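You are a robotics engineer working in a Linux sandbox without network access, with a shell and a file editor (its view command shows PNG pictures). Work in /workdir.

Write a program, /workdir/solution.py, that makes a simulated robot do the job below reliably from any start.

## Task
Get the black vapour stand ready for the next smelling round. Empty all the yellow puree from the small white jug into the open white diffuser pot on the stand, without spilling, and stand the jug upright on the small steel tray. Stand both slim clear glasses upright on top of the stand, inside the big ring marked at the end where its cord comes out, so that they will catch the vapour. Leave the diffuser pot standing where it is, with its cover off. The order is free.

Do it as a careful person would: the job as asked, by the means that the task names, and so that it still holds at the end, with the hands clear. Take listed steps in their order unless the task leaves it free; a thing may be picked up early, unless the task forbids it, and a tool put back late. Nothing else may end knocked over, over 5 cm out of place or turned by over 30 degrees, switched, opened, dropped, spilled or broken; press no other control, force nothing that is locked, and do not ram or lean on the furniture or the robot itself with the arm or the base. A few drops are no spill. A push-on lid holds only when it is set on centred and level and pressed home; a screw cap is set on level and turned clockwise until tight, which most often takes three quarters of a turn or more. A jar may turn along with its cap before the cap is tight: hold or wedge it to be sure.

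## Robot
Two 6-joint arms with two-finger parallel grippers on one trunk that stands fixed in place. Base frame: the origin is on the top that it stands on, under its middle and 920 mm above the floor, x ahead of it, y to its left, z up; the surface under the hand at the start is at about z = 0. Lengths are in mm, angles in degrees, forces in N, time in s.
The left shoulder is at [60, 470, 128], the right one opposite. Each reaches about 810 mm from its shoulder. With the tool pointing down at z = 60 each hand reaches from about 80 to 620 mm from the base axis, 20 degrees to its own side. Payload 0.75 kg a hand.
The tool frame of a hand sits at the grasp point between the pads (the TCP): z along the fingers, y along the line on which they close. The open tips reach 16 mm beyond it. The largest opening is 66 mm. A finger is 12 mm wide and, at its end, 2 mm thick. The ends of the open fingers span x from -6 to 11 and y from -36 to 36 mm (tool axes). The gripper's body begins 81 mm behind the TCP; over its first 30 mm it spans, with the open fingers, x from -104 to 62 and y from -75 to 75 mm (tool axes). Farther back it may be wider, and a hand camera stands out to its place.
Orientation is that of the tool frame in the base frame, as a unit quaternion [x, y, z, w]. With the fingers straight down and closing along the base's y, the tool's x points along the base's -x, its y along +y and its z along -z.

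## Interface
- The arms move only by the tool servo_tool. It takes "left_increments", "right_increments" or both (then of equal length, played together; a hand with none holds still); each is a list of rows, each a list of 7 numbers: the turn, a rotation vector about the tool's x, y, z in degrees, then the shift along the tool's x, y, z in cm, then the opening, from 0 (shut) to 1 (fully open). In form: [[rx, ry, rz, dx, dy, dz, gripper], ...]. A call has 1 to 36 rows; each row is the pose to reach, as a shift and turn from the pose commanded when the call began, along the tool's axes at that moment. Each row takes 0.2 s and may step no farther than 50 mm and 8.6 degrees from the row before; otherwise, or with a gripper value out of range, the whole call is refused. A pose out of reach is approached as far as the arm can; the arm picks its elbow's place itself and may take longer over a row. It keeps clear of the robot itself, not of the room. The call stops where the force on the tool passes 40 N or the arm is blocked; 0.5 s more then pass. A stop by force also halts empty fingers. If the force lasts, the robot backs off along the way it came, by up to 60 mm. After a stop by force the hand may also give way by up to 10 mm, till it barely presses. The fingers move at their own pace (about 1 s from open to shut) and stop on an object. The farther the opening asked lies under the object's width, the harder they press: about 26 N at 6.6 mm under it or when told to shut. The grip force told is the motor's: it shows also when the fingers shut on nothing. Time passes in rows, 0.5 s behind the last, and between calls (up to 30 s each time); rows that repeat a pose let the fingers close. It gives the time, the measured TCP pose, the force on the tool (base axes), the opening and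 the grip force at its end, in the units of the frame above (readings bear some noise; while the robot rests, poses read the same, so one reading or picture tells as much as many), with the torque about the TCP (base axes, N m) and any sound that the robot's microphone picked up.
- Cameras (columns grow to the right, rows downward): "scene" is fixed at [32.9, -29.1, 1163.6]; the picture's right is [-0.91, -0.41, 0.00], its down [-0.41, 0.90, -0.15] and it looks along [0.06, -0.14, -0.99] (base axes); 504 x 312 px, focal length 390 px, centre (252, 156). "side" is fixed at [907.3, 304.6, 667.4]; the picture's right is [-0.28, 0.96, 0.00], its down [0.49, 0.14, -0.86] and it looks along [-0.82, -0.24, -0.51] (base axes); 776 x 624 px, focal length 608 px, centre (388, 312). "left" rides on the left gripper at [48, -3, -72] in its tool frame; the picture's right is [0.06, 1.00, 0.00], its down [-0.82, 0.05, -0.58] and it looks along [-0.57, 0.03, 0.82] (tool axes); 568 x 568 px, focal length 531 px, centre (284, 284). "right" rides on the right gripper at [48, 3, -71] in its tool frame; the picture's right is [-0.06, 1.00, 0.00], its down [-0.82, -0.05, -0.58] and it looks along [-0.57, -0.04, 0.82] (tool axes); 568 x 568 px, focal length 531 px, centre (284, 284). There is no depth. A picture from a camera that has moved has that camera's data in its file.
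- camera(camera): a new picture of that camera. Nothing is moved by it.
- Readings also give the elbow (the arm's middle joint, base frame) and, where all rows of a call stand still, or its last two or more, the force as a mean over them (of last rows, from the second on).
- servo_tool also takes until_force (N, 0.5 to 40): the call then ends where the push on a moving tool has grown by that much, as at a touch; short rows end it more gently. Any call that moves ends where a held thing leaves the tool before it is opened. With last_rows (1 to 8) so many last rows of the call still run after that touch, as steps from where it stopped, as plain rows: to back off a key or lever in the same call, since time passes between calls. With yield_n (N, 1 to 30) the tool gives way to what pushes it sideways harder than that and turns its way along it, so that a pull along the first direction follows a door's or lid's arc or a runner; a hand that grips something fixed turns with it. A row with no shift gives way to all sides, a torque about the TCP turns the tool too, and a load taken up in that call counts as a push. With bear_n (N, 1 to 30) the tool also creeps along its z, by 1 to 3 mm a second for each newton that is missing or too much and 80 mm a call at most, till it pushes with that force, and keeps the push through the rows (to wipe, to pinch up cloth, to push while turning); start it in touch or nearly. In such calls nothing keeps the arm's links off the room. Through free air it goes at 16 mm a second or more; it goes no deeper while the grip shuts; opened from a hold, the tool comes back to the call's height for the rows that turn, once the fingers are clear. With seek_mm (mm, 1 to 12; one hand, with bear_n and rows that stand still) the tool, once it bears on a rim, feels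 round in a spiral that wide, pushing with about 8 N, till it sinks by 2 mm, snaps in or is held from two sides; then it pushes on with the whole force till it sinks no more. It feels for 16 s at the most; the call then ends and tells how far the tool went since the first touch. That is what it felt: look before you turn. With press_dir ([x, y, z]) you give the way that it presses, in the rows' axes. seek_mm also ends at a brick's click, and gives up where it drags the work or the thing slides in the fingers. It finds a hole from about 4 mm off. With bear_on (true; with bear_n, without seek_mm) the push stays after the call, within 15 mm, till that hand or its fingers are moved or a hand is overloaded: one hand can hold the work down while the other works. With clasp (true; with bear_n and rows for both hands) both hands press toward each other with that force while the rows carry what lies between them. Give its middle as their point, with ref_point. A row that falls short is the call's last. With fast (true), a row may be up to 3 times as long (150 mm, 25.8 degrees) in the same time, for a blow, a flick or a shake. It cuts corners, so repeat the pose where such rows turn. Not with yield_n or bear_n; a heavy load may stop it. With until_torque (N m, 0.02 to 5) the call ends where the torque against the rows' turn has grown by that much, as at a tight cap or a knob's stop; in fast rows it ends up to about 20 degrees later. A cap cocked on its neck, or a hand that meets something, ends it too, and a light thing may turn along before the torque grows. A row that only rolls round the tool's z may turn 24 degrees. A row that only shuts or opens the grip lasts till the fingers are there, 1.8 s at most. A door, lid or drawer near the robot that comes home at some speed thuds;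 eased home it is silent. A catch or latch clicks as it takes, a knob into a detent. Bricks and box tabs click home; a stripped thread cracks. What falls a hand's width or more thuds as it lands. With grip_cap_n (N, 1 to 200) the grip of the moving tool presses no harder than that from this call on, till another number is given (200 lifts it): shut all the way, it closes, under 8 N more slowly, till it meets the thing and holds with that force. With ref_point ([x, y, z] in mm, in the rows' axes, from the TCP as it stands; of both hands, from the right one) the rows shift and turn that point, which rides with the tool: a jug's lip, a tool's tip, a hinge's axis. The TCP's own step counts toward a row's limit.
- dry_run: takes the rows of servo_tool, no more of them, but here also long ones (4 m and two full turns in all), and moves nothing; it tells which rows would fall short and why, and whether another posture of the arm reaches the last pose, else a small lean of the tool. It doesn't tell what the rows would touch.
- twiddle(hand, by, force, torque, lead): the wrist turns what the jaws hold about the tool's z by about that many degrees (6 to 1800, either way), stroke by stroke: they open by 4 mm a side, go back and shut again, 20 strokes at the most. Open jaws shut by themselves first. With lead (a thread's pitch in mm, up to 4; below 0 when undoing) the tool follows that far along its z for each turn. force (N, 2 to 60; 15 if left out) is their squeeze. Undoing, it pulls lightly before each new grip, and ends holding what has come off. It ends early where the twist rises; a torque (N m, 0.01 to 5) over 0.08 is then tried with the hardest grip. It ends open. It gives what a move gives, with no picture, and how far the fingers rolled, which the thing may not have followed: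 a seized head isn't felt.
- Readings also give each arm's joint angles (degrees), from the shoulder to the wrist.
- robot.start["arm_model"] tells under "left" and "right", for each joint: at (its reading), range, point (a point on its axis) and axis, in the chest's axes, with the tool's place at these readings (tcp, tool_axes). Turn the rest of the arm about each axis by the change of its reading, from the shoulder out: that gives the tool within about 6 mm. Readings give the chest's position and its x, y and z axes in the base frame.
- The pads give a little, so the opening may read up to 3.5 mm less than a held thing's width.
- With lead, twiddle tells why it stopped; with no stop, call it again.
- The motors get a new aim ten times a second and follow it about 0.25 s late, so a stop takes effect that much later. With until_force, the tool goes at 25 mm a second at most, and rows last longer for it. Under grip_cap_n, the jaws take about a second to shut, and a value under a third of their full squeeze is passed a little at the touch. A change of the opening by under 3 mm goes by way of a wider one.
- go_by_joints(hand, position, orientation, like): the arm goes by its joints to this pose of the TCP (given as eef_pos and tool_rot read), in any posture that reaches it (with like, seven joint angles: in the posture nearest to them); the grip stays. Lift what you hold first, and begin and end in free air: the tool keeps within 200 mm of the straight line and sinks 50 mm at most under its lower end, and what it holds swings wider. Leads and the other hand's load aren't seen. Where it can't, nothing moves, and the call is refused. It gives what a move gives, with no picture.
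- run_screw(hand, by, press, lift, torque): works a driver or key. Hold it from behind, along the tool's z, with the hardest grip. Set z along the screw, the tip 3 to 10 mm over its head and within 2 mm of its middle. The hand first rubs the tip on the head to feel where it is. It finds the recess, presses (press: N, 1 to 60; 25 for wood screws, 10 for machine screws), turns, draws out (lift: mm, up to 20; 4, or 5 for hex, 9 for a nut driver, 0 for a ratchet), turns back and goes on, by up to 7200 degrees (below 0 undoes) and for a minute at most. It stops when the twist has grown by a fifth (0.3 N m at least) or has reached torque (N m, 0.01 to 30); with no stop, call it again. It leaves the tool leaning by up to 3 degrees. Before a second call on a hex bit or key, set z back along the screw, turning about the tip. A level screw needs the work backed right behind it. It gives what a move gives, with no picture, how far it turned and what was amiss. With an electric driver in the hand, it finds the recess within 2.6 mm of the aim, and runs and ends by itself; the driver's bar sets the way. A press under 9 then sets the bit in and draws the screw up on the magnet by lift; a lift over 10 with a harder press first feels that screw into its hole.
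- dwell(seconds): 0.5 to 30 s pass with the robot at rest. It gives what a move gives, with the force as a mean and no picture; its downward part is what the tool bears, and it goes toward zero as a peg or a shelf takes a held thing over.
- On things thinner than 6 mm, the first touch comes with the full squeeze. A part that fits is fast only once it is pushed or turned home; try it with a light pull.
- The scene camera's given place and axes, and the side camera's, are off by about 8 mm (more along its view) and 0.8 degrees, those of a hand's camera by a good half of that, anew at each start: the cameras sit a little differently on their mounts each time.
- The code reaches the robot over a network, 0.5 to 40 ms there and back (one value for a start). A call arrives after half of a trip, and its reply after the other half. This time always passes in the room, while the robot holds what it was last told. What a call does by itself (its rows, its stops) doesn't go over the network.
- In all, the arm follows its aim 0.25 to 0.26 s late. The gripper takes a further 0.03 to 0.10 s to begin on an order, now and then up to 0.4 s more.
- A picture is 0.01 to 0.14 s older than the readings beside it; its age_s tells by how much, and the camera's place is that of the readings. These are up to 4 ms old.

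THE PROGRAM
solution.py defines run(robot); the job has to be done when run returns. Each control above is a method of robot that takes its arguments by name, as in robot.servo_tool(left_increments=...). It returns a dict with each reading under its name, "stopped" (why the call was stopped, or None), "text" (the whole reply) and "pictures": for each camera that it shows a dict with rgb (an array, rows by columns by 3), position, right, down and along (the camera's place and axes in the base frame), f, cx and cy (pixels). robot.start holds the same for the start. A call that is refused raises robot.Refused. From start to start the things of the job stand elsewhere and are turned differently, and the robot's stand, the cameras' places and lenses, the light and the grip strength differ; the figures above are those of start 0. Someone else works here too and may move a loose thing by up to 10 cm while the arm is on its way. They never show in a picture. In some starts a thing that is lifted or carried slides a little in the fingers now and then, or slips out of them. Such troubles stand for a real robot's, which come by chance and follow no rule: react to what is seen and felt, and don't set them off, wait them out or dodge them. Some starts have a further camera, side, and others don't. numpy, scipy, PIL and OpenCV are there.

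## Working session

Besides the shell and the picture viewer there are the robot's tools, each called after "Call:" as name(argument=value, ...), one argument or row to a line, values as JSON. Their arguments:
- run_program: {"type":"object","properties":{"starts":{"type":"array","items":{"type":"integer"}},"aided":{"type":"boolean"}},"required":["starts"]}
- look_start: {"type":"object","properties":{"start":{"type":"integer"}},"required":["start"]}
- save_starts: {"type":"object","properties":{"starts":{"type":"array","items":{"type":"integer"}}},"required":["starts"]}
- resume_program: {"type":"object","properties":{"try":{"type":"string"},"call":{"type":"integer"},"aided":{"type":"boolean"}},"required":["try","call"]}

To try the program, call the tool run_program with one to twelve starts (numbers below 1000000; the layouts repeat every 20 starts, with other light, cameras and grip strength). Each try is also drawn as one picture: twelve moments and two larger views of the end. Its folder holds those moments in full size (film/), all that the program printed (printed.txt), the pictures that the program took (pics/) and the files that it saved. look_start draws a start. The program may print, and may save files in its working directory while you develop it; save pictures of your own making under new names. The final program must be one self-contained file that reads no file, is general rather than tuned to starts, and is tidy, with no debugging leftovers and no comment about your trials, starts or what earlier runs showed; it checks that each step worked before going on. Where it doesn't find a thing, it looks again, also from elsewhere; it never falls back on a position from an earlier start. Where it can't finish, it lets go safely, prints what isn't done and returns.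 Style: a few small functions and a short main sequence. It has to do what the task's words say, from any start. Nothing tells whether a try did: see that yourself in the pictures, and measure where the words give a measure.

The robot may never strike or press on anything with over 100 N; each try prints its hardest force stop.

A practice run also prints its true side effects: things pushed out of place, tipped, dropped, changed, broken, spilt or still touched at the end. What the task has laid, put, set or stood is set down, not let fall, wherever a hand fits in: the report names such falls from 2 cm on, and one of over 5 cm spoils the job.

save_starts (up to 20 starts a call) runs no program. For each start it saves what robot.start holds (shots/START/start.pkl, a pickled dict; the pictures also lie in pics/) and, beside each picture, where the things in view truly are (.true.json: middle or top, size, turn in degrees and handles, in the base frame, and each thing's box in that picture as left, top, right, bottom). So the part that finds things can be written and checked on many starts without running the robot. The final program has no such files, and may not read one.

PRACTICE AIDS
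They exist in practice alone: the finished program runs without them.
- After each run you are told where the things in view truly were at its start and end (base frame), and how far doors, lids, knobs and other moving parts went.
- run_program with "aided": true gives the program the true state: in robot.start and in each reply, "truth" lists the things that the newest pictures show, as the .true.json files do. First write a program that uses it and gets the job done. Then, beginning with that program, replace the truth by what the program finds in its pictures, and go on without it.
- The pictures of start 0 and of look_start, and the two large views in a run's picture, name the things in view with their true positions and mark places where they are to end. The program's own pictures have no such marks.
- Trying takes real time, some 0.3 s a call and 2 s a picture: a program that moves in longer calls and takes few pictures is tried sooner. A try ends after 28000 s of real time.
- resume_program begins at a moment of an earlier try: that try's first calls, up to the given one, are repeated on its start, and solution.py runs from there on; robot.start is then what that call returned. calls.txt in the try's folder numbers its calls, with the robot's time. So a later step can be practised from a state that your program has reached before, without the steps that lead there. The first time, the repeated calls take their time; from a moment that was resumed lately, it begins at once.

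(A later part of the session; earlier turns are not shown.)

```bash
cd /workdir && cat p2_room.py | head -5; cat p3_vision.py
```

```text
# ---------------------------------------------------------------- free space

PLATE, TRAY_FLOOR, POT_RIM, RING = 75., 4., 153., shift(107., 0., 75.)
CLUTTER = 115.  # nothing that stands on the table is taller

# ---------------------------------------------------------------- finding things in pictures

def circle(radius, z, x=0., y=0.):
    angles = np.linspace(-np.pi, np.pi, 49)
    return np.stack([x + radius * np.cos(angles), y + radius * np.sin(angles), z + 0 * angles], -1)


def sides(length, width, z, corner=0):
    """The straight sides of a rectangle with cut corners."""
    halves = [(length, corner - width, z), (length, width - corner, z)], [(length - corner, width, z), (corner - length, width, z)]
    return [np.multiply(side, (s, s, 1)) for side in halves for s in (1, -1)]


def stroke(sort, width, weight, corners, parts=1):
    """A curve that shows on a thing, as points followed by a second point a little way on from each.

    It is a 'bright', 'dark' or either ('line') line of that width, a 'rim' round something darker, an 'edge', a 'step'
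    from dark to light, or a patch of a tint. Corners with a fourth number show that far aside, as seen by the camera.
    """
    at = np.linspace(0, len(corners) - 1, (len(corners) - 1) * parts + 1)
    points = np.stack([np.interp(at, np.arange(len(corners)), c) for c in np.transpose(corners)], -1)
    middles, along = (points[1:] + points[:-1]) / 2, np.diff(points, axis=0)
    return sort, width, weight, np.float32([middles, middles + along / norm(along, axis=1, keepdims=True)])


def outline(sort, width, weight, axis, radii, parts):
    """Both sides of a round thing."""
    return [stroke(sort, width, weight / 2, np.c_[axis, side * np.broadcast_to(radii, len(axis))], parts) for side in (-1, 1)]


def upright(*heights):
    return np.outer(heights, (0, 0, 1))


JUG_RIM = np.interp(np.abs(np.linspace(-180, 180, 49)), (0, 10, 20, 30, 45, 90, 180), (37, 35.2, 32, 29.6, 28.8, 29, 30.1))
HANDLE = np.array([(-39.5, 0, 88), (-50, 0, 89.5), (-60.5, 0, 85.6), (-67.9, 0, 78), (-71.3, 0, 68), (-69.8, 0, 58.4),
                   (-64.2, 0, 48.1), (-56.4, 0, 38.8), (-46.5, 0, 31.7)])
BODY, GIRTH = upright(20, 30, 45, 60, 75, 85), (38, 38, 36.3, 33.5, 30, 28.5)
RINGS = [(107, 0, 98.75), (107, 0, 86.1), (-104.15, -4.3, 98.75), (-104.15, -4.3, 86.1),
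         (90.7, -30.9, 43.65), (90.7, -30.9, 16.3), (-79.3, -28.3, 43.65), (-79.3, -28.3, 16.3)]
CORD = [(235, 54, 20), (260, 73, 8), (280, 100, 3), (300, 126, 3), (320, 144, 3), (350, 155, 3)]
FINGER = [(12.2, 36.4, 5), (9.1, 34.5, 16)], [(7.7, 32.9, 17), (0, 32.9, 17)], [(-1.4, 33, 16), (-10.2, 34.7, -15)]
LOOKS = {
    'pot': [stroke('bright', 3.2, 1, circle(34.2, 77.2)), stroke('yellow', 0, .3, circle(10, 55)[::8])],
    'jug': [stroke('rim', 3, 1, circle(JUG_RIM, 100)), stroke('bright', 11, .3, HANDLE[:5], 2),
            stroke('white', 0, .1, circle(27, 70)[::4])],
    'handle': outline('edge', 1, 2, HANDLE, 4.3, 3) + [stroke('bright', 9, .5, HANDLE[1:-1], 2)],
    'top handle': outline('edge', 1, 1, HANDLE[:5], 5.6, 3) + [stroke('rim', 3, .5, circle(JUG_RIM, 100))],
    'held handle': outline('edge', 1, 2, HANDLE[2:], 4.3, 4) + outline('edge', 1, 1, BODY[:4], GIRTH[:4], 4),
    'held jug': [stroke('rim', 3, 1, circle(JUG_RIM, 100)), stroke('bright', 11, .3, HANDLE[:4], 2),
                 *outline('edge', 2, .4, BODY, GIRTH, 2)],
    'glass': [stroke('dark', 1.3, 1, circle(16.3, 98)), *outline('edge', 1, .5, upright(95, 20), (16.5, 19.6), 10),
              stroke('edge', 1, .3, circle(19.6, 18))],
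    'lying glass': [*outline('edge', 1, .8, upright(97, 18), (16.5, 19.6), 16), stroke('bright', 14, .6, upright(92, 10), 12),
                    *outline('line', 1, .4, upright(17, 1), (19.6, 16.3), 5), stroke('edge', 1.5, .4, circle(16, 0)),
                    stroke('dark', 2.5, .3, circle(15.6, .5))],
    'tray': [stroke('edge', 2, .25, side, 6) for side in sides(62, 57, 4, 10)] + [
        stroke('line', 2, .25, side, 6) for side in sides(69, 64, 14, 14)] + [stroke('white', 0, .4, circle(45, 4)[::4])],
    'stand': [stroke('bright', 1, r / 200, circle(r * 1.002, PLATE, x, y)) for x, y, r in RINGS] + [
        stroke('edge', 2, .2, side, 10) for side in sides(215.5, 109, PLATE)] + [stroke('dark', 6, .5, CORD, 2)],
    'fingers': [stroke('step', .5, 1, np.multiply(edge, (1, side, 1))[::side], 8) for side in (-1, 1) for edge in FINGER],
}
FAINT = {'pot': .15, 'jug': .12, 'handle': .1, 'glass': .06, 'tray': .15, 'stand': .08, 'fingers': .3}  # contrast that counts half
STEP = {'pot': 5, 'jug': 6, 'glass': 3, 'lying glass': 6, 'tray': 9, 'stand': 8}  # of the search, in mm
TURN = {'pot': 0, 'jug': 15, 'glass': 0, 'lying glass': 6, 'tray': 10, 'stand': 4}  # and in degrees
SLACK = {'glass': .5, 'lying glass': .5}
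LAID = shift(z=18.4) @ turn('y', 92.4) @ shift(z=-49.)  # a glass on its side


def contrast(sort, before, here, after):
    if sort in ('step', 'edge'):
        return (after - before).clip(0) if sort == 'step' else np.abs(after - before)
    if sort == 'rim':
        return (here - np.maximum(before, after - .25)).clip(0)
    bright, dark = (here - np.maximum(before, after)).clip(0), (np.minimum(before, after) - here).clip(0)
    return bright * (sort != 'dark') + dark * (sort != 'bright')


class View:
    """One picture, with the pose of its camera."""

    def __init__(self, picture, camera, motors=None):
        self.camera, self.motors, self.rgb = camera, motors, picture['rgb']
        self.pose = self.told = np.vstack([np.transpose([picture[k] for k in ('right', 'down', 'along', 'position')]), (0, 0, 0, 1)])
        self.f, self.centre = picture['f'], np.float32([picture['cx'] - .5, picture['cy'] - .5])
        rgb = np.float32(self.rgb)
        self.light, self.clear, self.maps = np.log(rgb.mean(2) + 12), np.ones(rgb.shape[:2], np.float32), {}
        self.tints = {'yellow': (4 * (rgb[..., :2].min(2) - rgb[..., 2]) / (rgb.mean(2) + 20) - .4).clip(0, 1),
                      'white': (2 * (self.light - np.median(self.light))).clip(0, 1)}

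    def corrected(self, errors):
        """The camera's true pose, given six joint offsets and six errors of its mount."""
        pose = self.told @ nudge(errors[..., 6:])
        if self.motors is None:
            return pose
        return forward(self.camera, self.motors + errors[..., :6]) @ inv(forward(self.camera, self.motors)) @ pose

    def project(self, points):
        return self.f * points[..., :2] / np.maximum(points[..., 2:], 1) + self.centre

    def pixels(self, points):
        return self.project(apply(inv(self.pose), points))

    def ignore(self, outline):
        """Take no evidence from the part of the picture within the outline's points."""
        corners = np.int32(self.pixels(outline))
        cv2.polylines(cv2.fillPoly(self.clear, [corners], 0), [corners], True, 0, 12 if self.camera in SHOULDER else 1)

    def trace(self, relative, points):
        """Where a stroke's points lie in the picture, and the angles of its normals."""
        at, ahead = (apply(np.float32(relative), p[:, :3]) for p in points)
        if points.shape[2] > 3:
            aside = np.cross(at, ahead)
            aside /= norm(aside, axis=-1, keepdims=True) + 1e-9
            at, ahead = at + aside * points[0, :, 3:], ahead + aside * points[1, :, 3:]
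        at, ahead = self.project(at), self.project(ahead)
        return at, np.arctan2(ahead[..., 0] - at[..., 0], at[..., 1] - ahead[..., 1])

    def scale(self, kind, relative):
        """Pixels to the mm on the thing."""
        return self.f / max(60., np.median(apply(relative, LOOKS[kind][0][3][0, :, :3].mean(0, keepdims=True))[..., 2]))

    def blurred(self, width):
        """The spacing of samples across a line that many pixels wide, and the picture blurred to suit."""
        half = 1.5 ** max(1, round(np.log(.75 * width + .7) / np.log(1.5)))
        if half not in self.maps:
            self.maps[half] = cv2.GaussianBlur(self.light, (0, 0), .35 * half)
        return half, self.maps[half]

    def evidence(self, sort, width, faint, slack):
        """For each direction of the normal, a map of how well that sort of curve shows within `slack` pixels."""
        half, here = self.blurred(width)
        key = sort, half, faint
        if key not in self.maps:
            if sort in self.tints:
                maps = [self.tints[sort]]
            else:
                taps = [cv2.warpAffine(here, np.float32([[1, 0, half * np.cos(a)], [0, 1, half * np.sin(a)]]), here.shape[::-1],
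                                       borderMode=cv2.BORDER_REPLICATE) for a in np.arange(16) * np.pi / 8]
                raw = [contrast(sort, taps[k], here, taps[k - 8]) for k in range(16 if sort in ('step', 'rim') else 8)]
                excess = (raw[k] - np.maximum(raw[k - 4], raw[(k + 4) % len(raw)]) for k in range(len(raw)))
                maps = (m / (np.abs(m) + faint) for m in excess)
            self.maps[key] = [cv2.convertScaleAbs(m * self.clear, alpha=127, beta=127) for m in maps]
        if (key, slack) not in self.maps:
            disc = cv2.getStructuringElement(cv2.MORPH_ELLIPSE, (1 if sort in self.tints else 2 * slack + 1,) * 2)
            self.maps[key, slack] = maps = np.stack([cv2.dilate(m, disc) for m in self.maps[key]])
            maps[:, [0, -1]] = maps[:, :, [0, -1]] = 127
        return self.maps[key, slack]

    def score(self, kind, poses, tolerance):
        """How well the thing shows in each pose: about 0 for chance, 1 at best."""
        relative, total = inv(self.pose) @ poses, 0
        scale = self.scale(kind, relative[::50])
        for sort, width, weight, points in LOOKS[kind]:
            maps = self.evidence(sort, width * scale, FAINT[kind_of(kind)], round(tolerance * scale))
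            at, normal = self.trace(relative, points[:, ::3] if tolerance > 3 and points.shape[1] > 40 else points)
            u, v = ((at[..., k] + .5).clip(0, maps.shape[2 - k] - 1).astype(int) for k in (0, 1))
            total = total + weight * maps[np.rint(normal * 8 / np.pi).astype(int) % len(maps), v, u].mean(-1)
        return total / 127 / sum(look[2] for look in LOOKS[kind]) - 1

    def match(self, kind, relative, reach):
        """For each stroke, the lines in the picture on which its points should lie, and their weights."""
        steps = np.arange(-reach, reach + .1, .25)
        for sort, width, _, points in LOOKS[kind]:
            if sort not in self.tints:
                half, picture = self.blurred(width * self.scale(kind, relative))
                at, angle = self.trace(relative, points)
                normal = np.stack([np.cos(angle), np.sin(angle)], -1)
                clear, *taps = (cv2.remap(layer, np.float32(at[:, None] + normal[:, None] * (steps + d)[:, None]), None,
                                          cv2.INTER_LINEAR, borderValue=np.nan)
                                for layer, d in ((self.clear, 0), (picture, -half), (picture, 0), (picture, half)))
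                profile = np.nan_to_num(clear * contrast(sort, *taps))
                peak = (profile * (1 - .5 * (steps / reach) ** 2)).argmax(1)
                top = profile[np.arange(len(at)), peak]
                crest = (profile - .6 * top[:, None]).clip(0) * (np.abs(steps - steps[peak, None]) <= half) + 1e-9
                offset = crest @ steps / crest.sum(1)
                weight = (top / (top + FAINT[kind_of(kind)])) ** 2 * (np.abs(offset) < reach - .3)
                yield points, normal, (at * normal).sum(1) + offset, weight


def fit(sights, relatives, spread, reaches, seen_at=None, start=0.):
    """The parameters, of about the given spread, that lay things onto their pictures.

    Sights are pairs of a view and a kind; relatives gives the things' poses in those cameras for rows of parameters.
    """
    x, probe = start / np.maximum(spread, 1e-9), .05 * np.vstack([0 * spread, np.eye(len(spread))])
    for reach in reaches:
        poses, seen_at = seen_at or [pose[0] for pose in relatives(x[None] * spread)], None
        matches = [list(view.match(kind, pose, reach)) for (view, kind), pose in zip(sights, poses)]
        sureness = np.hstack([m[3] for found in matches for m in found])
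        for _ in range(4):
            errors = np.hstack([(view.trace(pose, points)[0] * normal).sum(-1) - target
                                for (view, _), pose, found in zip(sights, relatives((x + probe) * spread), matches)
                                for points, normal, target, _ in found])
            typical = max(reach / 4, np.median(np.abs(errors[0])[sureness >= min(.1, sureness.max())]))
            slope, weights = (errors[1:] - errors[0]) / .05, sureness / (1 + (errors[0] / typical) ** 2)
            x -= np.linalg.solve((slope * weights) @ slope.T + np.eye(len(x)), (slope * weights) @ errors[0] + x)
    return x * spread


def scores(views, kind, poses, tolerance=0.):
    chunks = np.array_split(poses, len(poses) // 2000 + 1)
    return np.mean([np.concatenate([view.score(kind, chunk, tolerance) for chunk in chunks]) for view in views], 0)


def refine(views, kind, pose, reach, pivot=np.eye(4)):
    """The score and pose of the best match within `reach`: mm along and degrees about the thing's axes at the pivot."""
    def moved(x):
        return pose @ pivot @ nudge(x) @ inv(pivot)

    counts = np.minimum(np.ceil(np.divide(reach, 1.5)), (8, 8, 8, 6, 6, 4)).astype(int)
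    poses = moved(grid(*(np.linspace(-r, r, 2 * n + 1) for r, n in zip(reach, counts))))
    pose = poses[scores(views, kind, poses, max(.8, max(reach[:2]) / 11)).argmax()]
    pixels = max(2., 1.5 * max(view.scale(kind, inv(view.pose) @ pose) for view in views))
    pose = moved(fit([(view, kind) for view in views], lambda x: [inv(view.pose) @ moved(x) for view in views],
                     np.minimum(reach, (5., 5, 10, 5, 5, 5)), (1.5 * pixels, pixels)))
    return scores(views, kind, pose[None], SLACK.get(kind, 0.))[0], pose


def track(sights, pose, spread, pivot):
    """The pose, within about `spread` of the given one, in which a thing best matches all its sights together."""
    def moved(x):
        return pose @ pivot @ nudge(x) @ inv(pivot)

    x, random = np.zeros((1, 6)), np.random.default_rng(0)
    for scatter in (1, .6, .4, .25, .15, .1):
        x = random.choice(x, 2000) + scatter * random.normal(0, spread, (2000, 6))
        merit = sum(view.score(kind, moved(x), 3 * scatter) for view, kind in sights) - .01 * ((x / spread) ** 2).sum(1)
        x = x[np.argsort(-merit)[:int(60 * scatter)]]
    return moved(x.mean(0))


def search(views, kind, spots, count=4, rise=0., yaw=None):
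    """The best few (score, pose) of a thing that rests at one of the spots."""
    step, swing, rest = STEP[kind], TURN[kind], LAID if kind == 'lying glass' else np.eye(4)
    yaws = np.arange(0, 180 if kind == 'tray' else 360, swing or 360) if yaw is None else [yaw]
    rough = np.array([scores(views, kind, shift(*spots.T) @ turn('z', yaw) @ rest, .6 * step) for yaw in yaws])
    promise, found = rough.max(0), []
    for _ in range(count):
        k = promise.argmax()
        promise[norm(spots - spots[k], axis=1) < 4 * step] = -1
        pose = shift(*spots[k]) @ turn('z', yaws[rough[:, k].argmax()]) @ rest
        found.append(refine(views, kind, pose, (step, step, rise, 0, 0, swing), inv(rest)))
    return sorted(found, key=lambda match: -match[0])


def calibrate(views, marks, things):
    """The poses of the things and each camera's errors, from views of the fingers, the stand and each view's marks."""
    cameras = sorted({view.camera for view in views})
    hand_spread, fixed_spread = [2, 2, 2, 4, 4, 4, 3, 3, 6, .3, .3, .3], [0] * 6 + [6, 6, 12, .6, .6, .6]
    spread = np.concatenate([[20, 20, 0, 0, 0, 5]] * len(things) + [hand_spread if c in SHOULDER else fixed_spread for c in cameras])
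    sights, seen_at = [], []

    def unpack(x):
        moves, errors = np.split(x[..., :6 * len(things)], len(things), -1), np.split(x[..., 6 * len(things):], len(cameras), -1)
        return {name: things[name] @ nudge(move) for name, move in zip(things, moves)}, dict(zip(cameras, errors))

    def relatives(x):
        poses, errors = unpack(x)
        return [inv(view.told @ nudge(errors[view.camera][..., 6:])) @ forward(view.camera, view.motors) if kind == 'fingers'
                else inv(view.corrected(errors[view.camera])) @ poses[kind] for view, kind in sights]

    def note(view, kind, least, score, pose):
        if score > least:
            sights.append((view, kind))
            seen_at.append(inv(view.pose) @ pose)

    for view, names in zip(views, marks):
        view.pose, heights = view.told, (0,) if view.motors is None else (-30, -15, 0, 15, 30)
        for name in names:
            spots = np.vstack([around(shift(z=z) @ things[name], 100, STEP[name]) for z in heights])
            note(view, name, .36, *search([view], name, spots, 3, max(heights) / 3, heading(things[name]))[0])
        if view.motors is not None:
            note(view, 'fingers', .4, *refine([view], 'fingers', forward(view.camera, view.motors), (12, 12, 14, 0, 0, 0)))
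        view.maps.clear()
    marked, x = [sight for sight in sights if sight[1] != 'fingers'], fit(sights, relatives, spread, (6, 4), seen_at)
    (poses, errors), seen_at = unpack(x), relatives(x)
    for view in views:
        view.pose = view.corrected(errors[view.camera])
        note(view, 'stand', .12, *refine([view], 'stand', poses['stand'], (20, 20, 0, 0, 0, 3)))
        view.maps.clear()
    poses, errors = unpack(fit(sights, relatives, spread, (8, 6, 4, 2), seen_at, x))
    for view in views:
        view.pose = view.corrected(errors[view.camera])
    agreeing = [view.camera for view, kind in marked if view.score(kind, poses[kind][None], 1.5) > .35]
    if len(agreeing) < len(marked) - 1 or min(map(agreeing.count, SHOULDER)) < 3:
        raise Trouble('the pictures of the pot and the jug do not agree')
    return poses, errors
```

```bash
cd /workdir && cat p4_arm.py; sed -n 1,250p p5_job.py
```

```text
# ---------------------------------------------------------------- moving the arms

STRETCHED = 30.  # the elbow's angle at which the soft arm is of no more use for fine work


class Cell:
    """The robot, and what is known of the things about it."""

    def __init__(self, robot):
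        self.robot, self.reading, self.random = robot, robot.start, np.random.default_rng(0)
        self.fixed = [camera for camera in ('scene', 'side') if camera in robot.start['pictures']]
        self.errors = {camera: np.zeros(12) for camera in (*self.fixed, *SHOULDER)}
        self.things, self.handled, self.margin, self.overview = {'robot': np.eye(4)}, set(), 50, None
        self.arms = [Arm(self, hand) for hand in SHOULDER]

    def call(self, control, **arguments):
        try:
            self.reading = getattr(self.robot, control)(**arguments)
        except self.robot.Refused as refusal:
            raise Trouble(f'{control} was refused: {refusal}') from None
        return self.reading['stopped']

    def view(self, camera, motors=None):
        view = View(self.robot.camera(camera=camera)['pictures'][camera], camera, motors)
        view.pose = view.corrected(self.errors[camera])
        return view

    def without(self, *names):
        return {name: pose for name, pose in self.things.items() if name not in names}


class Arm:
    """One arm. Its poses and joint angles are true ones: the joint offsets are taken off when it is commanded."""

    def __init__(self, cell, hand):
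        self.cell, self.hand = cell, hand
        self.opening, self.held, self.grip, self.errand = 1., None, None, None
        self.command, self.bias, self.shunned = self.told(), np.zeros(6), []

    def read(self, what):
        return self.cell.reading[f'{self.hand}_{what}']

    def motors(self):
        return np.delete(self.read('joint angles'), 2)

    def offsets(self):
        return self.cell.errors[self.hand][:6]

    def joints(self):
        return self.motors() + self.offsets()

    def told(self):
        return nudge(np.r_[self.read('eef_pos'), Rotation.from_quat(self.read('tool_rot')).as_rotvec(True)])

    def pose(self):
        return forward(self.hand, self.joints()) @ inv(forward(self.hand, self.motors())) @ self.told()

    def view(self):
        view = self.cell.view(self.hand, self.motors())
        finger = np.vstack([(36, 46, -50), *FINGER, (-24.4, 37.4, -65), (0, 90, -65)]) + (0, self.read('grip_width') / 2 - 33, 0)
        for side in (-1, 1):
            view.ignore(apply(self.pose(), finger * (1, side, 1)))
        return view

    def other(self):
        return next(arm for arm in self.cell.arms if arm is not self)

    def room(self, q, gap=66., load=None, grip=None, without=(), other=PARKED, **margins):
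        """The clearance in postures q, carrying the thing `load` by `grip`, with the other arm in posture `other`."""
        balls = BALLS[kind_of(load)] if load else np.empty((0, 4))
        if load:
            balls = np.c_[apply(inv(grip), balls[:, :3]), balls[:, 3]]
        forearm, tool = links(self.other().hand, other)
        wrist, palm = apply(tool, np.array([(0, 0, -HAND), (0, 0, -80)]))
        rods = POLE + [(SHOULDER[self.other().hand], forearm[:3, 3], 50), (forearm[:3, 3], wrist, 45), (wrist, palm, 110)]
        return clearance(self.hand, q, self.cell.without(load, *without), rods, gap, balls, **margins)

    def postures(self, paths, **room):
        """Joint angles along tool paths for both bends of the wrist, and the least room on each path."""
        q = np.stack([inverse(self.hand, paths, bend) for bend in (1, -1)])
        jerk = np.abs(np.diff(q, axis=-2)).max((-1, -2), initial=0)
        steady = (jerk < 45) & (np.abs(q[..., 4]).min(-1) > 14) & ((q > LOWEST) & (q < HIGHEST)).all((-1, -2))
        for posture in self.shunned:
            steady &= np.abs(q - posture).max(-1).min(-1) > 10
        least = np.full(steady.shape, -99.)
        least[steady] = np.minimum(self.room(q[steady], **room), q[steady][..., 2] - STRETCHED).min(-1)
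        return q, least

    def way_to(self, goal):
        """Postures that lead to the goal, with the load tilted no more than it must be."""
        def tilt(q):
            return np.degrees(np.arccos((forward(self.hand, q) @ inv(self.grip))[..., 2, 2].clip(-1, 1))) if self.held else 0

        def room(q):
            free = self.room(q, 66 * self.opening, self.held, self.grip, other=self.other().joints(), floor=CLUTTER, sag=16)
            return np.where(tilt(q) > max(30, tilt(start) + 15, tilt(goal) + 15), -99, free)

        start = self.joints()
        return route(self.hand, start, goal, room, self.cell.margin, self.cell.random)

    def travel(self, goal):
        """Go to a posture above everything that stands on the table, the other arm having made way."""
        if np.abs(goal - PARKED).max() > 0 and np.abs(self.other().joints() - PARKED).max() > 12:
            self.other().travel(PARKED)
        self.go_along(self.way_to(goal))

    def go_along(self, path):
        for q in np.vstack([between(a, b, 40) for a, b in zip(path, path[1:])]):
            if abs(q[4]) > 6:
                self.swing(q - self.offsets())

    def swing(self, motors):
        """Turn the joints straight to these readings; by rows where the robot will not do it in one."""
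        tool, self.bias = forward(self.hand, motors), np.zeros(6)
        try:
            stopped = self.cell.call('go_by_joints', hand=self.hand, position=tool[:3, 3].tolist(), like=np.insert(motors, 2, 0).tolist(),
                                     orientation=Rotation.from_matrix(tool[:3, :3]).as_quat().tolist())
        except Trouble:
            self.rows(np.vstack([line(self.command, self.told()), forward(self.hand, between(self.motors(), motors, 2))]))
        else:
            self.command = tool
            self.watch(stopped)
        if np.abs(self.motors() - motors).max() > 25:
            raise Trouble(f'the {self.hand} arm has not come to its posture')

    def watch(self, stopped):
        if stopped:
            self.command, self.bias = self.told(), np.zeros(6)
            self.shunned.append(self.joints())
            raise Trouble(f'the {self.hand} arm was stopped: {stopped}')

    def rows(self, commands, **options):
        for start in range(0, len(commands), 36):
            steps = difference(self.command, commands[start:start + 36])
            rows = np.c_[steps[:, 3:], steps[:, :3] / 10, np.full(len(steps), self.opening)]
            stopped = self.cell.call('servo_tool', **{f'{self.hand}_increments': rows.tolist()}, **options)
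            self.command = commands[start:start + 36][-1]
            self.watch(stopped)

    def commands(self, poses):
        """What to command so that the soft arm gets to these poses."""
        commands = forward(self.hand, inverse(self.hand, poses, np.sign(self.joints()[4])) - self.offsets())
        if np.isnan(commands).any():
            raise Trouble(f'a place is out of the {self.hand} arm\'s reach')
        commands[..., :3, 3] += self.bias[:3]
        commands[..., :3, :3] = nudge(self.bias)[:3, :3] @ commands[..., :3, :3]
        return commands

    def follow(self, poses):
        commands = self.commands(poses)
        self.rows(np.vstack([line(self.command, commands[0]), commands[1:]]))

    def slide(self, pose, mm=15.):
        self.rows(line(self.command, self.commands(pose), mm))

    def error(self, pose):
        """The shift and the turn, in base axes, from the tool to the pose."""
        return difference(self.pose(), pose).reshape(2, 3) @ self.pose()[:3, :3].T

    def settle(self, pose, within=1.5):
        """Lean the command against sag and friction till the tool is at the pose."""
        for _ in range(5):
            error = self.error(pose)
            if norm(error, axis=1).max() < within:
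                return
            if error[0, 2] < -3 and self.read('wrist_force')[2] > 17:
                raise Trouble(f'the {self.hand} hand has met something')
            self.bias = self.bias + .7 * error.ravel().clip(-15, 15)
            self.slide(pose)
        if norm(self.error(pose)[0]) > within + 6:
            self.shunned.append(self.joints())
            raise Trouble(f'the {self.hand} hand does not get to its place')

    def jaws(self, opening):
        self.opening = opening
        self.rows(np.stack([self.command] * 3))


# ---------------------------------------------------------------- looking

EYE, GAZE = np.array([47., 0, -72]), np.array([-.454, 0, .891])  # a hand camera, and a line of sight between the fingers
TOP = {'pot': 77, 'jug': 100, 'glass': 98, 'tray': 4}
SURE = {'pot': .35, 'jug': .4, 'glass': .45, 'lying glass': .42, 'tray': .3, 'stand': .17,
        'handle': .35, 'top handle': .35}  # scores that chance hardly reaches


def viewpoints(arm, point):
    """Postures from which the hand's camera sees the point, and how poor the view from each is."""
    azimuth, pitch, distance = grid(range(0, 360, 15), (60, 75, 90, 105, 120), (240, 300, 370, 450)).T
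    tools = shift(*point) @ aim(azimuth, pitch) @ shift(*-(EYE + distance[:, None] * GAZE).T)
    q = inverse(arm.hand, tools, 1)
    rays = point + np.linspace(.2, 1, 12)[:, None] * (apply(tools, EYE[None]) - point)
    hidden = (30 - to_things(rays, arm.cell.things).min(1)).clip(0)
    usable = (arm.room(q, floor=CLUTTER) > arm.cell.margin) & (q[:, 4] > 12)
    return q[usable], (distance / 100 + np.abs(pitch - 100) / 20 + hidden / 8)[usable]


def look_at(cell, point, unlike=()):
    """A picture of the point by the hand that sees it best, and from elsewhere than the places `unlike`."""
    options = []
    for arm in cell.arms:
        q, costs = viewpoints(arm, point)
        costs += np.abs(q - arm.joints()).max(1) / 100 + cell.random.random(len(q)) / 2
        for eye in unlike:
            costs += (130 - apart(forward(arm.hand, q) @ shift(*EYE), eye)).clip(0) / 25
        options += [(cost, arm, posture) for cost, posture in zip(costs, q)]
    if options:
        _, arm, posture = min(options, key=lambda option: option[0])
        arm.travel(posture)
        return arm.view()


def covers(view, points):
    """Which points lie well within the picture, clear of the fingers and not too far off."""
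    u, v = np.moveaxis(view.pixels(points) - view.centre, -1, 0) / view.f
    rays = view.pose[:3, 3] - points
    return ((np.abs(u) < np.where(v < -.2, .44, .24)) & (np.abs(v) < .42)
            & (norm(rays, axis=1) < 480) & (rays[:, 2] > .55 * norm(rays, axis=1)))


def first_views(cell):
    """Pictures in which to seek the stand: from the fixed cameras, then from the hands, all round."""
    yield from map(cell.view, cell.fixed)
    for x, y in grid((300, -200, 50), (0, -250, 250)):
        yield look_at(cell, np.array([x, y, POT_RIM]))


def find_stand(cell):
    """Roughly where the pot and the stand under it are."""
    for view in filter(None, first_views(cell)):
        for _, pot in search([view], 'pot', around(shift(z=PLATE), 700, STEP['pot']), 4, 0 if view.motors is None else 25)[:2]:
            score, stand = search([view], 'stand', around(pot @ shift(z=-PLATE), 215, STEP['stand']))[0]
            if score > SURE['stand']:
                return shift(*pot[:2, 3], PLATE), shift(z=-stand[2, 3]) @ stand
    raise Trouble('the stand with the pot was not seen')


def take_bearings(cell):
    """Find the pot and the stand, and by looking at pot and jug from varied postures, the errors of arms and cameras."""
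    cell.things['pot'], cell.things['stand'] = find_stand(cell)
    views = [cell.view(camera) for camera in cell.fixed]
    rough = {'pot': cell.things['pot'], 'stand': cell.things['stand'], 'jug': search(views, 'jug', table_spots(cell, 'jug'))[0][1]}
    marks = [('pot', 'jug')] * len(views)
    for arm in reversed(cell.arms):
        visited = [arm.joints()]
        for name in ('pot', 'pot', 'pot', 'pot', 'jug', 'jug'):
            q, poorness = viewpoints(arm, rough[name][:3, 3] + (0, 0, TOP[name]))
            if len(q):
                novelty = norm((q[:, None] - visited) * (1, 1, 1, 1.5, 1.5, .3), axis=2).min(1)
                visited.append(q[(novelty - 14 * poorness + cell.random.normal(0, 5, len(q))).argmax()])
                arm.travel(visited[-1])
                views.append(cell.view(arm.hand, arm.motors()))
                marks.append([name])
    poses, errors = calibrate(views, marks, rough)
    cell.things.update(pot=poses['pot'], stand=poses['stand'])
    cell.errors.update(errors)
    cell.margin, cell.overview = 25, views[:len(cell.fixed)]


def on_plate(cell, points):
    return (np.abs(apply(inv(cell.things['stand']), points)[:, :2]) < (215, 110)).all(1)


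def on_table(cell, points):
    return apply(inv(cell.things['stand']), points)[:, 1] > -400


def on_tray(cell, points):
    return (np.abs(apply(inv(cell.things.get('tray', shift(9e3))), points)[:, :2]) < (62, 57)).all(1)


def free_spots(cell, name, near, reach):
    """Places on table, tray or stand, within reach of `near`, where the thing could be standing."""
    spots = around(near, reach, STEP[kind_of(name)])
    spots[:, 2] = np.where(on_plate(cell, spots) & (kind_of(name) == 'glass'), PLATE, TRAY_FLOOR * on_tray(cell, spots))
    return spots[to_things(spots + (0, 0, 20), cell.without(name, 'tray', 'jug' if name == 'tray' else name)) > 15]


def table_spots(cell, name):
    """The free spots on the robot's side of the table."""
    spots = free_spots(cell, name, cell.things['stand'] @ shift(100, -150), 600)
    return spots[on_table(cell, spots)]


def is_standing(pose):
    return pose[2, 2] > .5


def recognise(view, looks, spots):
    """The best match at the spots: its score in terms of a sure one, and its pose."""
    matches = []
    for look in looks:
        _, thinned = np.unique((spots - spots[0] + .5) // STEP[look], axis=0, return_index=True)
        score, pose = search([view], look, spots[thinned])[0]
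        matches.append((score / SURE[look], pose))
        if matches[-1][0] > 1.3:
            break
    return max(matches, key=lambda match: match[0])


def examine(cell, name, looks, view, spots):
    """The thing's pose and a picture of it, if it is at one of the spots; in doubt a second picture has to agree."""
    kind = kind_of(name)
    sureness, pose = recognise(view, looks, spots)
    if sureness > 1.3 and is_standing(pose) and norm(pose[:3, 3] - spots[0]) < 40:
        return pose, view
    if sureness > .8:
        middle = pose if is_standing(pose) else pose @ inv(LAID)
        view = look_at(cell, middle[:3, 3] + (0, 0, TOP[kind] if is_standing(pose) else 20), [view.pose])
        again, seen = recognise(view, looks, around(middle, 30, STEP[kind])) if view else (0, pose)
        if again + sureness > 2 and apart(seen, pose) < 10:
            return seen, view


def seek(cell, name, looks, spots):
    """Look at the spots in their order, starting over from elsewhere and going farther each time."""
    top, eyes = (0, 0, TOP[kind_of(name)]), []
    for pictures in (3, 8, 30):
        left, earlier = spots, list(eyes)
        while len(left) and len(eyes) < len(earlier) + pictures:
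            view, seen = look_at(cell, left[0] + top, earlier), norm(left - left[0], axis=1) < 40
            if view:
                eyes.append(view.pose)
                seen |= covers(view, left + top)
                found = examine(cell, name, looks, view, left[seen])
                if found:
                    return found
            left = left[~seen]
    raise Trouble(f'the {name} was not seen')


def find(cell, name):
    """Find a thing, from where it last was outward, else where the fixed cameras suggest; gives a picture of it."""
    kind, last = kind_of(name), cell.things.pop(name, None)
    spots = table_spots(cell, name)
    if last is None:
        hints = search(cell.overview, kind, spots[spots[:, 2] < PLATE], 8)
        order = np.min([norm(spots - pose[:3, 3], axis=1) + 12 * k for k, (_, pose) in enumerate(hints)], 0)
    else:
        order = norm(spots[:, :2] - last[:2, 3], axis=1)
    looks = [kind] + ['lying glass'] * (kind == 'glass' and name in cell.handled)
    cell.things[name], view = seek(cell, name, looks, spots[order.argsort()])
    return view


def glance(cell, name):
    """Follow a big thing with the fixed cameras; gives whether it has been moved."""
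    kind, last = kind_of(name), cell.things[name]
    views = [cell.view(camera) for camera in cell.fixed]
    for view, arm in product(views, cell.arms):
        if arm.held:
            view.ignore(apply(arm.pose() @ inv(arm.grip), circle(42, 100)))
    score, pose = search(views, kind, around(last, 130, STEP[kind]))[0]
    if apart(pose, last) > 8 and score > max(.9 * SURE[kind], refine(views, kind, last, (4, 4, 0, 0, 0, 0))[0] + .08):
        cell.things[name] = pose
    return apart(cell.things[name], last) > 0


# ---------------------------------------------------------------- picking up and setting down

BACK, HIGH, LIFT = 80., 200., 165.  # how far a hand backs off, and how high it and its load then rise
OPENING, WIDTH = {'jug': .5, 'glass': 1.}, {'jug': (5, 18), 'glass': (27, 41)}
ENOUGH, AMPLE = 5., 20.  # clearances
YAW, LEANS = np.arange(0, 360, 10.), np.array([0., -9, 9, -18, 18])  # a jug that has rolled in the fingers may have to lean


def raised(poses, height):
    return shift(z=(height - poses[..., 2, 3]).clip(0)) @ poses


def way_in(tools):
    """The tool's way down from above, and in along its own axis."""
    before = tools @ shift(z=-BACK)
    return np.stack([raised(before, HIGH), raised(before, HIGH - 50), before, tools @ shift(z=-BACK / 2), tools], -3)


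def access(arm, name, places, grip):
    """For each bend of the wrist and place: the room to take or leave the thing there, and the postures above it."""
    gap = 66 * OPENING[kind_of(name)]
    empty, room = arm.postures(way_in(places @ grip), gap=gap, without=[name])
    ups = np.stack([shift(z=35.) @ places, raised(places, LIFT - 50), raised(places, LIFT)], -3) @ grip
    loaded, loaded_room = arm.postures(ups, gap=gap / 2, load=name, grip=grip)
    return np.minimum(room, loaded_room), empty[..., 0, :], loaded[..., -1, :]


def best(merits):
    return np.unravel_index(merits.argmax(), merits.shape)


def sight(arm, name, place, grip):
    """Where the thing before the hand now is; trouble if it has left its place."""
    look, reach, pivot = 'glass', (12, 12, 0, 0, 0, 0), np.eye(4)
    if not is_standing(place):
        look, reach, pivot = 'lying glass', (6, 12, 0, 0, 0, 6), inv(LAID)
    elif name == 'jug':
        look, reach = ('handle', (12, 0, 9, 0, 0, 0)) if grip[2, 2] > -.7 else ('top handle', (6, 12, 0, 0, 0, 0))
    score, seen = refine([arm.view()], look, place, reach, pivot)
    if score < .7 * SURE[look] or apart(seen, place) > 11:
        raise Trouble(f'the {name} is not seen where it was')
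    return seen


def grasp(arm, name, place, grip, above):
    """Come down by the posture `above`, make sure the thing is still at its place, and shut the fingers on it."""
    arm.travel(above)
    if name == 'jug' and glance(arm.cell, name):
        raise Trouble('the jug has been moved')
    arm.errand = name, place @ grip
    arm.cell.handled.add(name)
    arm.jaws(OPENING[kind_of(name)])
    for back, mm in ((BACK, 20), (35., 12)):
        arm.slide(place @ grip @ shift(z=-back), mm)
        arm.settle(place @ grip @ shift(z=-back), 3)
        place = sight(arm, name, place, grip)
    arm.slide(place @ grip, 7)
    arm.settle(place @ grip, 2)
    arm.grip = inv(place) @ arm.pose()
    arm.grip = arm.grip @ shift(y=difference(arm.grip, grip)[1])
    arm.jaws(0)
    arm.held, arm.cell.things[name] = name, place
    check_hold(arm)


def holds(arm):
    narrow, wide = WIDTH[kind_of(arm.held)]
    return narrow < arm.read('grip_width') < wide
```

```bash
cd /workdir && sed -n 250,600p p5_job.py
```

```text
def check_hold(arm):
    if not holds(arm):
        raise Trouble(f'the {arm.held} is not in the fingers')


def lift(arm):
    place = arm.pose() @ inv(arm.grip)
    arm.slide(shift(z=30.) @ place @ arm.grip, 6)
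    check_hold(arm)
    arm.slide(raised(place, LIFT) @ arm.grip)
    check_hold(arm)


def set_down(arm, place):
    """Lower the load till the place bears it: the hand then stops sinking and feels a push."""
    tool, level = place @ arm.grip, 48.
    arm.errand = arm.held, tool
    arm.slide(shift(z=level) @ tool)
    check_hold(arm)
    free = arm.read('wrist_force')[2]
    for _ in range(25):
        error = arm.error(tool)
        height, step = -error[0, 2], np.clip(-error[0, 2] - 13, 4, 12)
        if height < -16:
            break
        if height > 16:
            free = max(free, arm.read('wrist_force')[2])
        if height > 5:
            arm.bias[:2] += .5 * error[0, :2].clip(-6, 6)
        level -= step
        arm.slide(shift(z=level) @ tool, 3)
        if arm.read('wrist_force')[2] > free + 4 and height + arm.error(tool)[0, 2] < .75 * step:
            return check_hold(arm)
    raise Trouble(f'the {arm.held} met no ground')


def let_go(arm):
    """Open the fingers, back out the way they came and rise."""
    name, tool = arm.errand
    if arm.held:
        arm.cell.things[name], tool = arm.pose() @ inv(arm.grip), arm.pose()
    arm.jaws(OPENING[kind_of(name)])
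    arm.held, arm.errand, arm.bias, way = None, None, np.zeros(6), way_in(tool)
    if arm.pose()[2, 3] < way[0, 2, 3] - 15:
        arm.slide(way[2], 10)
        arm.slide(way[0], 20)
        arm.settle(way[0], 10)
    arm.jaws(1.)


def carry(arm, room, postures, dislikes=0.):
    """Carry the load to the best of the roomy postures that it can get to upright; gives that one's index."""
    merit = np.where(room > ENOUGH, room.clip(max=AMPLE) - dislikes - np.abs(postures - arm.joints()).max(-1) / 15, -999)
    for _ in range(4):
        k = best(merit)
        if merit[k] > -999:
            try:
                path = arm.way_to(postures[k])
            except Trouble:
                merit[np.abs(postures - postures[k]).max(-1) < 30] = -999
            else:
                arm.go_along(path)
                check_hold(arm)
                return k[1]
    raise Trouble(f'the {arm.held} cannot be brought to its place')


def feel(arm):
    """See how the load now lies in the fingers; gives whether it has shifted much."""
    pose, pivot = arm.pose() @ inv(arm.grip), shift(*arm.grip[:3, 3])
    if arm.held == 'jug':
        witnesses = [(arm.cell.view(camera), 'held jug') for camera in arm.cell.fixed]
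        seen = track(witnesses + [(arm.view(), 'held handle')], pose, np.array([1.5, 3, 6, 12, 6, 6]), pivot)
    else:
        witnesses = [(arm.view(), 'glass')]
        seen = track(witnesses, pose, np.array([2, 1, 9, .7, 1, .7]), pivot)
    if max(view.score(look, seen[None], .5) for view, look in witnesses) < .33:
        return False
    arm.grip = inv(seen) @ arm.pose()
    return np.abs(difference(pose @ pivot, seen @ pivot)).max() > 7


def bring(arm, options):
    """Carry the load to the best of the options, choosing anew if it has shifted on the way."""
    for _ in range(3):
        choice = carry(arm, *options())
        if not feel(arm):
            break
    return choice


def put(arm, places, dislikes=0.):
    """Set the load down on one of the places; a jug that lands leaning rights itself."""
    leans = LEANS if arm.held == 'jug' else LEANS[:1]
    dislikes = (np.zeros((len(places), 1)) + np.reshape(dislikes, (-1, 1)) + np.abs(leans) / 1.5).ravel()
    places = (places[:, None] @ shift(z=np.abs(leans) / 2) @ turn('x', leans)).reshape(-1, 4, 4)
    set_down(arm, places[bring(arm, lambda: (*access(arm, arm.held, places, arm.grip)[::2], dislikes))])
    let_go(arm)


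def spare_places(cell, name, near, rest=np.eye(4)):
    """Free places on the table about `near`, and how little each is liked."""
    spots = around(shift(*near[:2, 3]), 250, 40)
    spots = spots[(to_things(spots, cell.without(name)) > 60) & on_table(cell, spots)]
    places = (shift(*spots.T)[:, None] @ turn('z', YAW[::3])).reshape(-1, 4, 4)
    return places @ rest, apart(places, near) / 20 + 8 * cell.random.random(len(places))


def recover(cell):
    """Set what is still held down where it was or on a free place nearby, and get the hands clear."""
    for arm in cell.arms:
        if arm.held and holds(arm):
            if (arm.pose() @ inv(arm.grip))[2, 3] < LIFT - 40:
                lift(arm)
            was = cell.things[arm.held]
            places, dislikes = spare_places(cell, arm.held, was, np.eye(4) if is_standing(was) else LAID)
            put(arm, np.vstack([was[None], places]), np.r_[0, dislikes])
        elif arm.errand:
            let_go(arm)


# ---------------------------------------------------------------- the jug

LIP, TILTS = np.array([39., 0, 99]), np.arange(0, 131, 5.)
HOLDS = [(shift(-71, 0, 65) @ aim(90 * side, pitch) @ shift(-2, 0, 1), abs(pitch - 17) / 2)
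         for side in (1, -1) for pitch in (16, 23, 30, 38)]  # one finger through the handle, and how little each is liked
PINCHES = [shift(-55, 0, 88) @ aim(0, pitch) @ turn('z', roll) for pitch in (90, 70, 105, 50) for roll in (0, 180)]


def pouring(pot, leans, azimuths):
    """The jug's poses as it tips about its lip, which comes down over the pot's mouth."""
    height = np.interp(TILTS, (0, 45, 70, 140), (150, 62, 27, 22)) + POT_RIM
    back = np.interp(TILTS, (0, 45, 70, 100, 140), (52, 22, 12, 8, 0))
    lips = shift(*pot[:2, 3]) @ turn('z', azimuths)[..., None, :, :] @ shift(-back, 0, height) @ turn('y', TILTS)
    return lips @ turn('x', leans)[..., None, :, :] @ shift(*-LIP)


def pour_access(arm, grip, leans, azimuths):
    """For each bend and way of pouring: the room for it, and the posture in which it begins."""
    tools = pouring(arm.cell.things['pot'], leans, azimuths)[:, ::2] @ grip
    q, room = arm.postures(tools, gap=12, load='jug', grip=grip, without=['pot'])
    room = np.minimum(room, arm.postures(tools, gap=12, without=['jug'])[1])
    return np.fmin(room, (q[..., 2].min(-1) - STRETCHED) / 2), q[..., 0, :]


def tray_places(cell):
    return shift(*cell.things['tray'][:2, 3], TRAY_FLOOR) @ turn('z', YAW)


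def jug_holds(cell, places):
    """For each arm and hold: the merit of taking the jug at the places, given that it must pour and reach the tray."""
    for arm in cell.arms:
        for grip, dislike in HOLDS:
            later = np.minimum(pour_access(arm, grip, 0., YAW)[0].max(1), access(arm, 'jug', tray_places(cell), grip)[0].max(1))
            if later.max() > ENOUGH:
                room, above, _ = access(arm, 'jug', places, grip)
                room = np.minimum(room, later.max())
                merit = room.clip(max=AMPLE) - dislike - 3 * (later < AMPLE)[:, None]
                yield np.where(room > ENOUGH, merit, -99), arm, grip, above


def turn_jug(cell):
    """Pinch the top of the handle and slide the jug round on the table, to where a hand can take it."""
    jug = cell.things['jug']
    moves = grid((0, -45, 45), (0, -45, 45), [0], [0], [0], range(-150, 151, 15))
    places = jug @ nudge(moves)
    merits = np.max([np.full(len(places), -99)] + [merit.max(0) for merit, *_ in jug_holds(cell, places)], 0)
    merits = merits - norm(moves * (.12, .12, 0, 0, 0, .04), axis=1)
    for k in np.argsort(-merits)[:min(40, (merits > -50).sum())]:
        path = jug @ nudge(np.outer(np.linspace(0, 1, 10), moves[k]))
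        for arm in cell.arms:
            for grip in PINCHES:
                q, room = arm.postures(way_in(path[[0, -1]] @ grip), gap=33, without=['jug'])
                room = np.minimum(room.min(1), arm.postures(path @ grip, gap=12, load='jug', grip=grip, floor=-50)[1])
                if room.max() > 2 * ENOUGH:
                    grasp(arm, 'jug', jug, grip, q[room.argmax(), 0, 0])
                    arm.follow(jug @ nudge(np.outer(np.linspace(0, 1, 36), moves[k])) @ arm.grip)
                    return let_go(arm)
    raise Trouble('no hand can take the jug where it stands')


def take_jug(cell):
    """Take the jug by its handle, turning it first where it must be."""
    for _ in range(3):
        jug = cell.things['jug']
        options = list(jug_holds(cell, jug[None]))
        if options and max(option[0].max() for option in options) > ENOUGH:
            merit, arm, grip, above = max(options, key=lambda option: option[0].max())
            grasp(arm, 'jug', jug, grip, above[best(merit)])
            lift(arm)
            return arm
        turn_jug(cell)
        find(cell, 'jug')
    raise Trouble('the jug could not be turned to a hand')


def pour(cell, arm):
    """Tip the jug over the pot stage by stage, let it drain, and right it again whatever happens."""
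    ways = grid(LEANS, YAW)
    for _ in range(3):
        way = ways[bring(arm, lambda: (*pour_access(arm, arm.grip, *ways.T), np.abs(ways[:, 0]) * 1.5))]
        if not glance(cell, 'pot'):
            break
    jugs, done = pouring(cell.things['pot'], *way), 0
    try:
        for end in np.searchsorted(TILTS, (5, 30, 50, *range(65, 140, 10))):
            arm.follow(jugs[done:end] @ arm.grip)
            done = end
            check_hold(arm)
            if TILTS[end - 1] in (45, 60):
                feel(arm)
            arm.settle(jugs[end - 1] @ arm.grip, 5)
        cell.call('dwell', seconds=6)
    finally:
        arm.bias[2] = max(arm.bias[2], 0) + 15
        arm.follow(jugs[done::-1] @ arm.grip)


def is_full(view, jug):
    """Whether puree shows on the jug's floor, in a picture from above."""
    mouth = np.zeros(view.light.shape, np.uint8)
    cv2.fillPoly(mouth, [np.int32(view.pixels(apply(jug, circle(25, 100))))], 1)
    return view.tints['yellow'][mouth > 0].mean() > .08


def serve_jug(cell):
    """Look at the jug and do what it still needs; gives whether it was done already."""
    if 'tray' not in cell.things or glance(cell, 'tray'):
        find(cell, 'tray')
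    full = is_full(find(cell, 'jug'), cell.things['jug'])
    if not full and apart(cell.things['jug'], cell.things['tray']) < 28:
        return True
    arm = take_jug(cell)
    feel(arm)
    if full:
        pour(cell, arm)
    glance(cell, 'tray')
    put(arm, tray_places(cell))
    return False


# ---------------------------------------------------------------- the glasses

GLASS_GRIPS = [(shift(z=72) @ aim(0, pitch) @ turn('z', roll) @ shift(-3), (90 - pitch) / 6 + roll / 90)
               for pitch in (90, 75, 60, 45) for roll in (0, 180)]
LYING_GRIPS = [(shift(-6, 0, z) @ aim(0, pitch) @ turn('z', roll), abs(pitch - 40) / 6 + abs(z - 60) / 8)
               for z, pitch, roll in product((60, 45, 75, 25), (40, 55, 25, 10, 0, -25, -45), (0, 180))]
GLASS_YAW = np.arange(0, 360, 20.)


def ring_places(cell, name):
    """Places for a glass well inside the ring, clear of what stands there, and how little each is liked."""
    ring = cell.things['stand'] @ RING
    radius, angle = grid((0, 30, 50, 62, 72), range(0, 360, 20)).T
    spots = ring @ turn('z', angle) @ shift(radius)
    gap = to_things(spots[:, None, :3, 3] + (0, 0, 40), cell.without(name, 'stand'))[:, 0] - 20
    keep = (gap > 10) & ((radius > 0) | (angle == 0))
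    dislike = (radius - 50).clip(0) / 4 + (25 - gap).clip(0) / 3
    return (spots[keep, None] @ turn('z', GLASS_YAW)).reshape(-1, 4, 4), np.repeat(dislike[keep], len(GLASS_YAW))


def laying_places(cell, name):
    """Places to lay a fallen glass on, from which a hand can stand it up."""
    places, dislikes = spare_places(cell, name, cell.things[name], LAID)
    room = np.max([access(arm, name, places, grip)[0] for arm in cell.arms for grip, _ in LYING_GRIPS[:2]], (0, 1))
    return places[room > ENOUGH + 2], dislikes[room > ENOUGH + 2]


def move_glass(cell, name, places, dislikes):
    """Bring the glass to one of the places by the best arm and grip; gives False if there is none."""
    glass, options = cell.things[name], []
    picks, grips = (glass @ turn('z', GLASS_YAW), GLASS_GRIPS) if is_standing(glass) else (glass[None], LYING_GRIPS)
    for arm in cell.arms:
        for grip, dislike in grips:
            room, above, _ = access(arm, name, picks, grip)
            if room.max() > ENOUGH and AMPLE - dislike > max([option[0] for option in options], default=-99):
                later = access(arm, name, places, grip)[0]
                later = np.where(later > ENOUGH, later.clip(max=AMPLE) - dislikes, -999).max(1, initial=-999)
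                merit = (room.clip(max=AMPLE) + later[:, None]) / 2 - dislike - np.abs(above[..., [3, 5]]).sum(-1) / 100
                merit = np.where(room > ENOUGH, merit + cell.random.random(), -999)
                options.append((merit.max(), arm, grip, picks[best(merit)[1]], above[best(merit)]))
    merit, arm, grip, pick, above = max(options, key=lambda option: option[0], default=[-999] * 5)
    if merit > -99:
        grasp(arm, name, pick, grip, above)
        lift(arm)
        put(arm, places, dislikes)
    return merit > -99


def serve_glass(cell, name):
    """Look at the glass and stand it in the ring, or else somewhere handier; gives whether it stood there already."""
    find(cell, name)
    glass, ring = cell.things[name], cell.things['stand'] @ RING
    if is_standing(glass) and apart(glass, ring) < 78 and glass[2, 3] > PLATE / 2:
        return True
    if not (move_glass(cell, name, *ring_places(cell, name)) or move_glass(cell, name, *spare_places(cell, name, ring))
            or move_glass(cell, name, *laying_places(cell, name))):
        raise Trouble(f'no hand can take the {name}')
    return False


# ---------------------------------------------------------------- the job

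GLASSES = 'first glass', 'second glass'
GOALS = [('empty the jug and stand it on the tray', serve_jug)] + [
    (f'stand the {name} in the ring', serve_glass, name) for name in GLASSES]


def survey(cell):
    if not cell.overview:
        take_bearings(cell)
    for name in ('tray', 'jug', *GLASSES):
        if name not in cell.things:
            find(cell, name)
    return True


def park(cell):
    for arm in cell.arms:
        arm.travel(PARKED)
    return True


def achieve(cell, goal, step, *arguments):
    """Repeat a step till it reports that its goal is met, getting out of any trouble in between."""
    for _ in range(5):
        try:
            recover(cell)
            if step(cell, *arguments):
                return True
        except Trouble as trouble:
            print(f'{goal}: {trouble}')
    return False


def run(robot):
    cell, undone = Cell(robot), [goal[0] for goal in GOALS]
    if achieve(cell, 'find the things', survey):
        for _ in ('do', 'check'):
            undone = [goal[0] for goal in GOALS if not achieve(cell, *goal)]
    if not achieve(cell, 'get the hands clear', park):
        undone.append('get the hands clear')
    print('Not done: ' + '; '.join(undone) if undone else 'All done.')
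```

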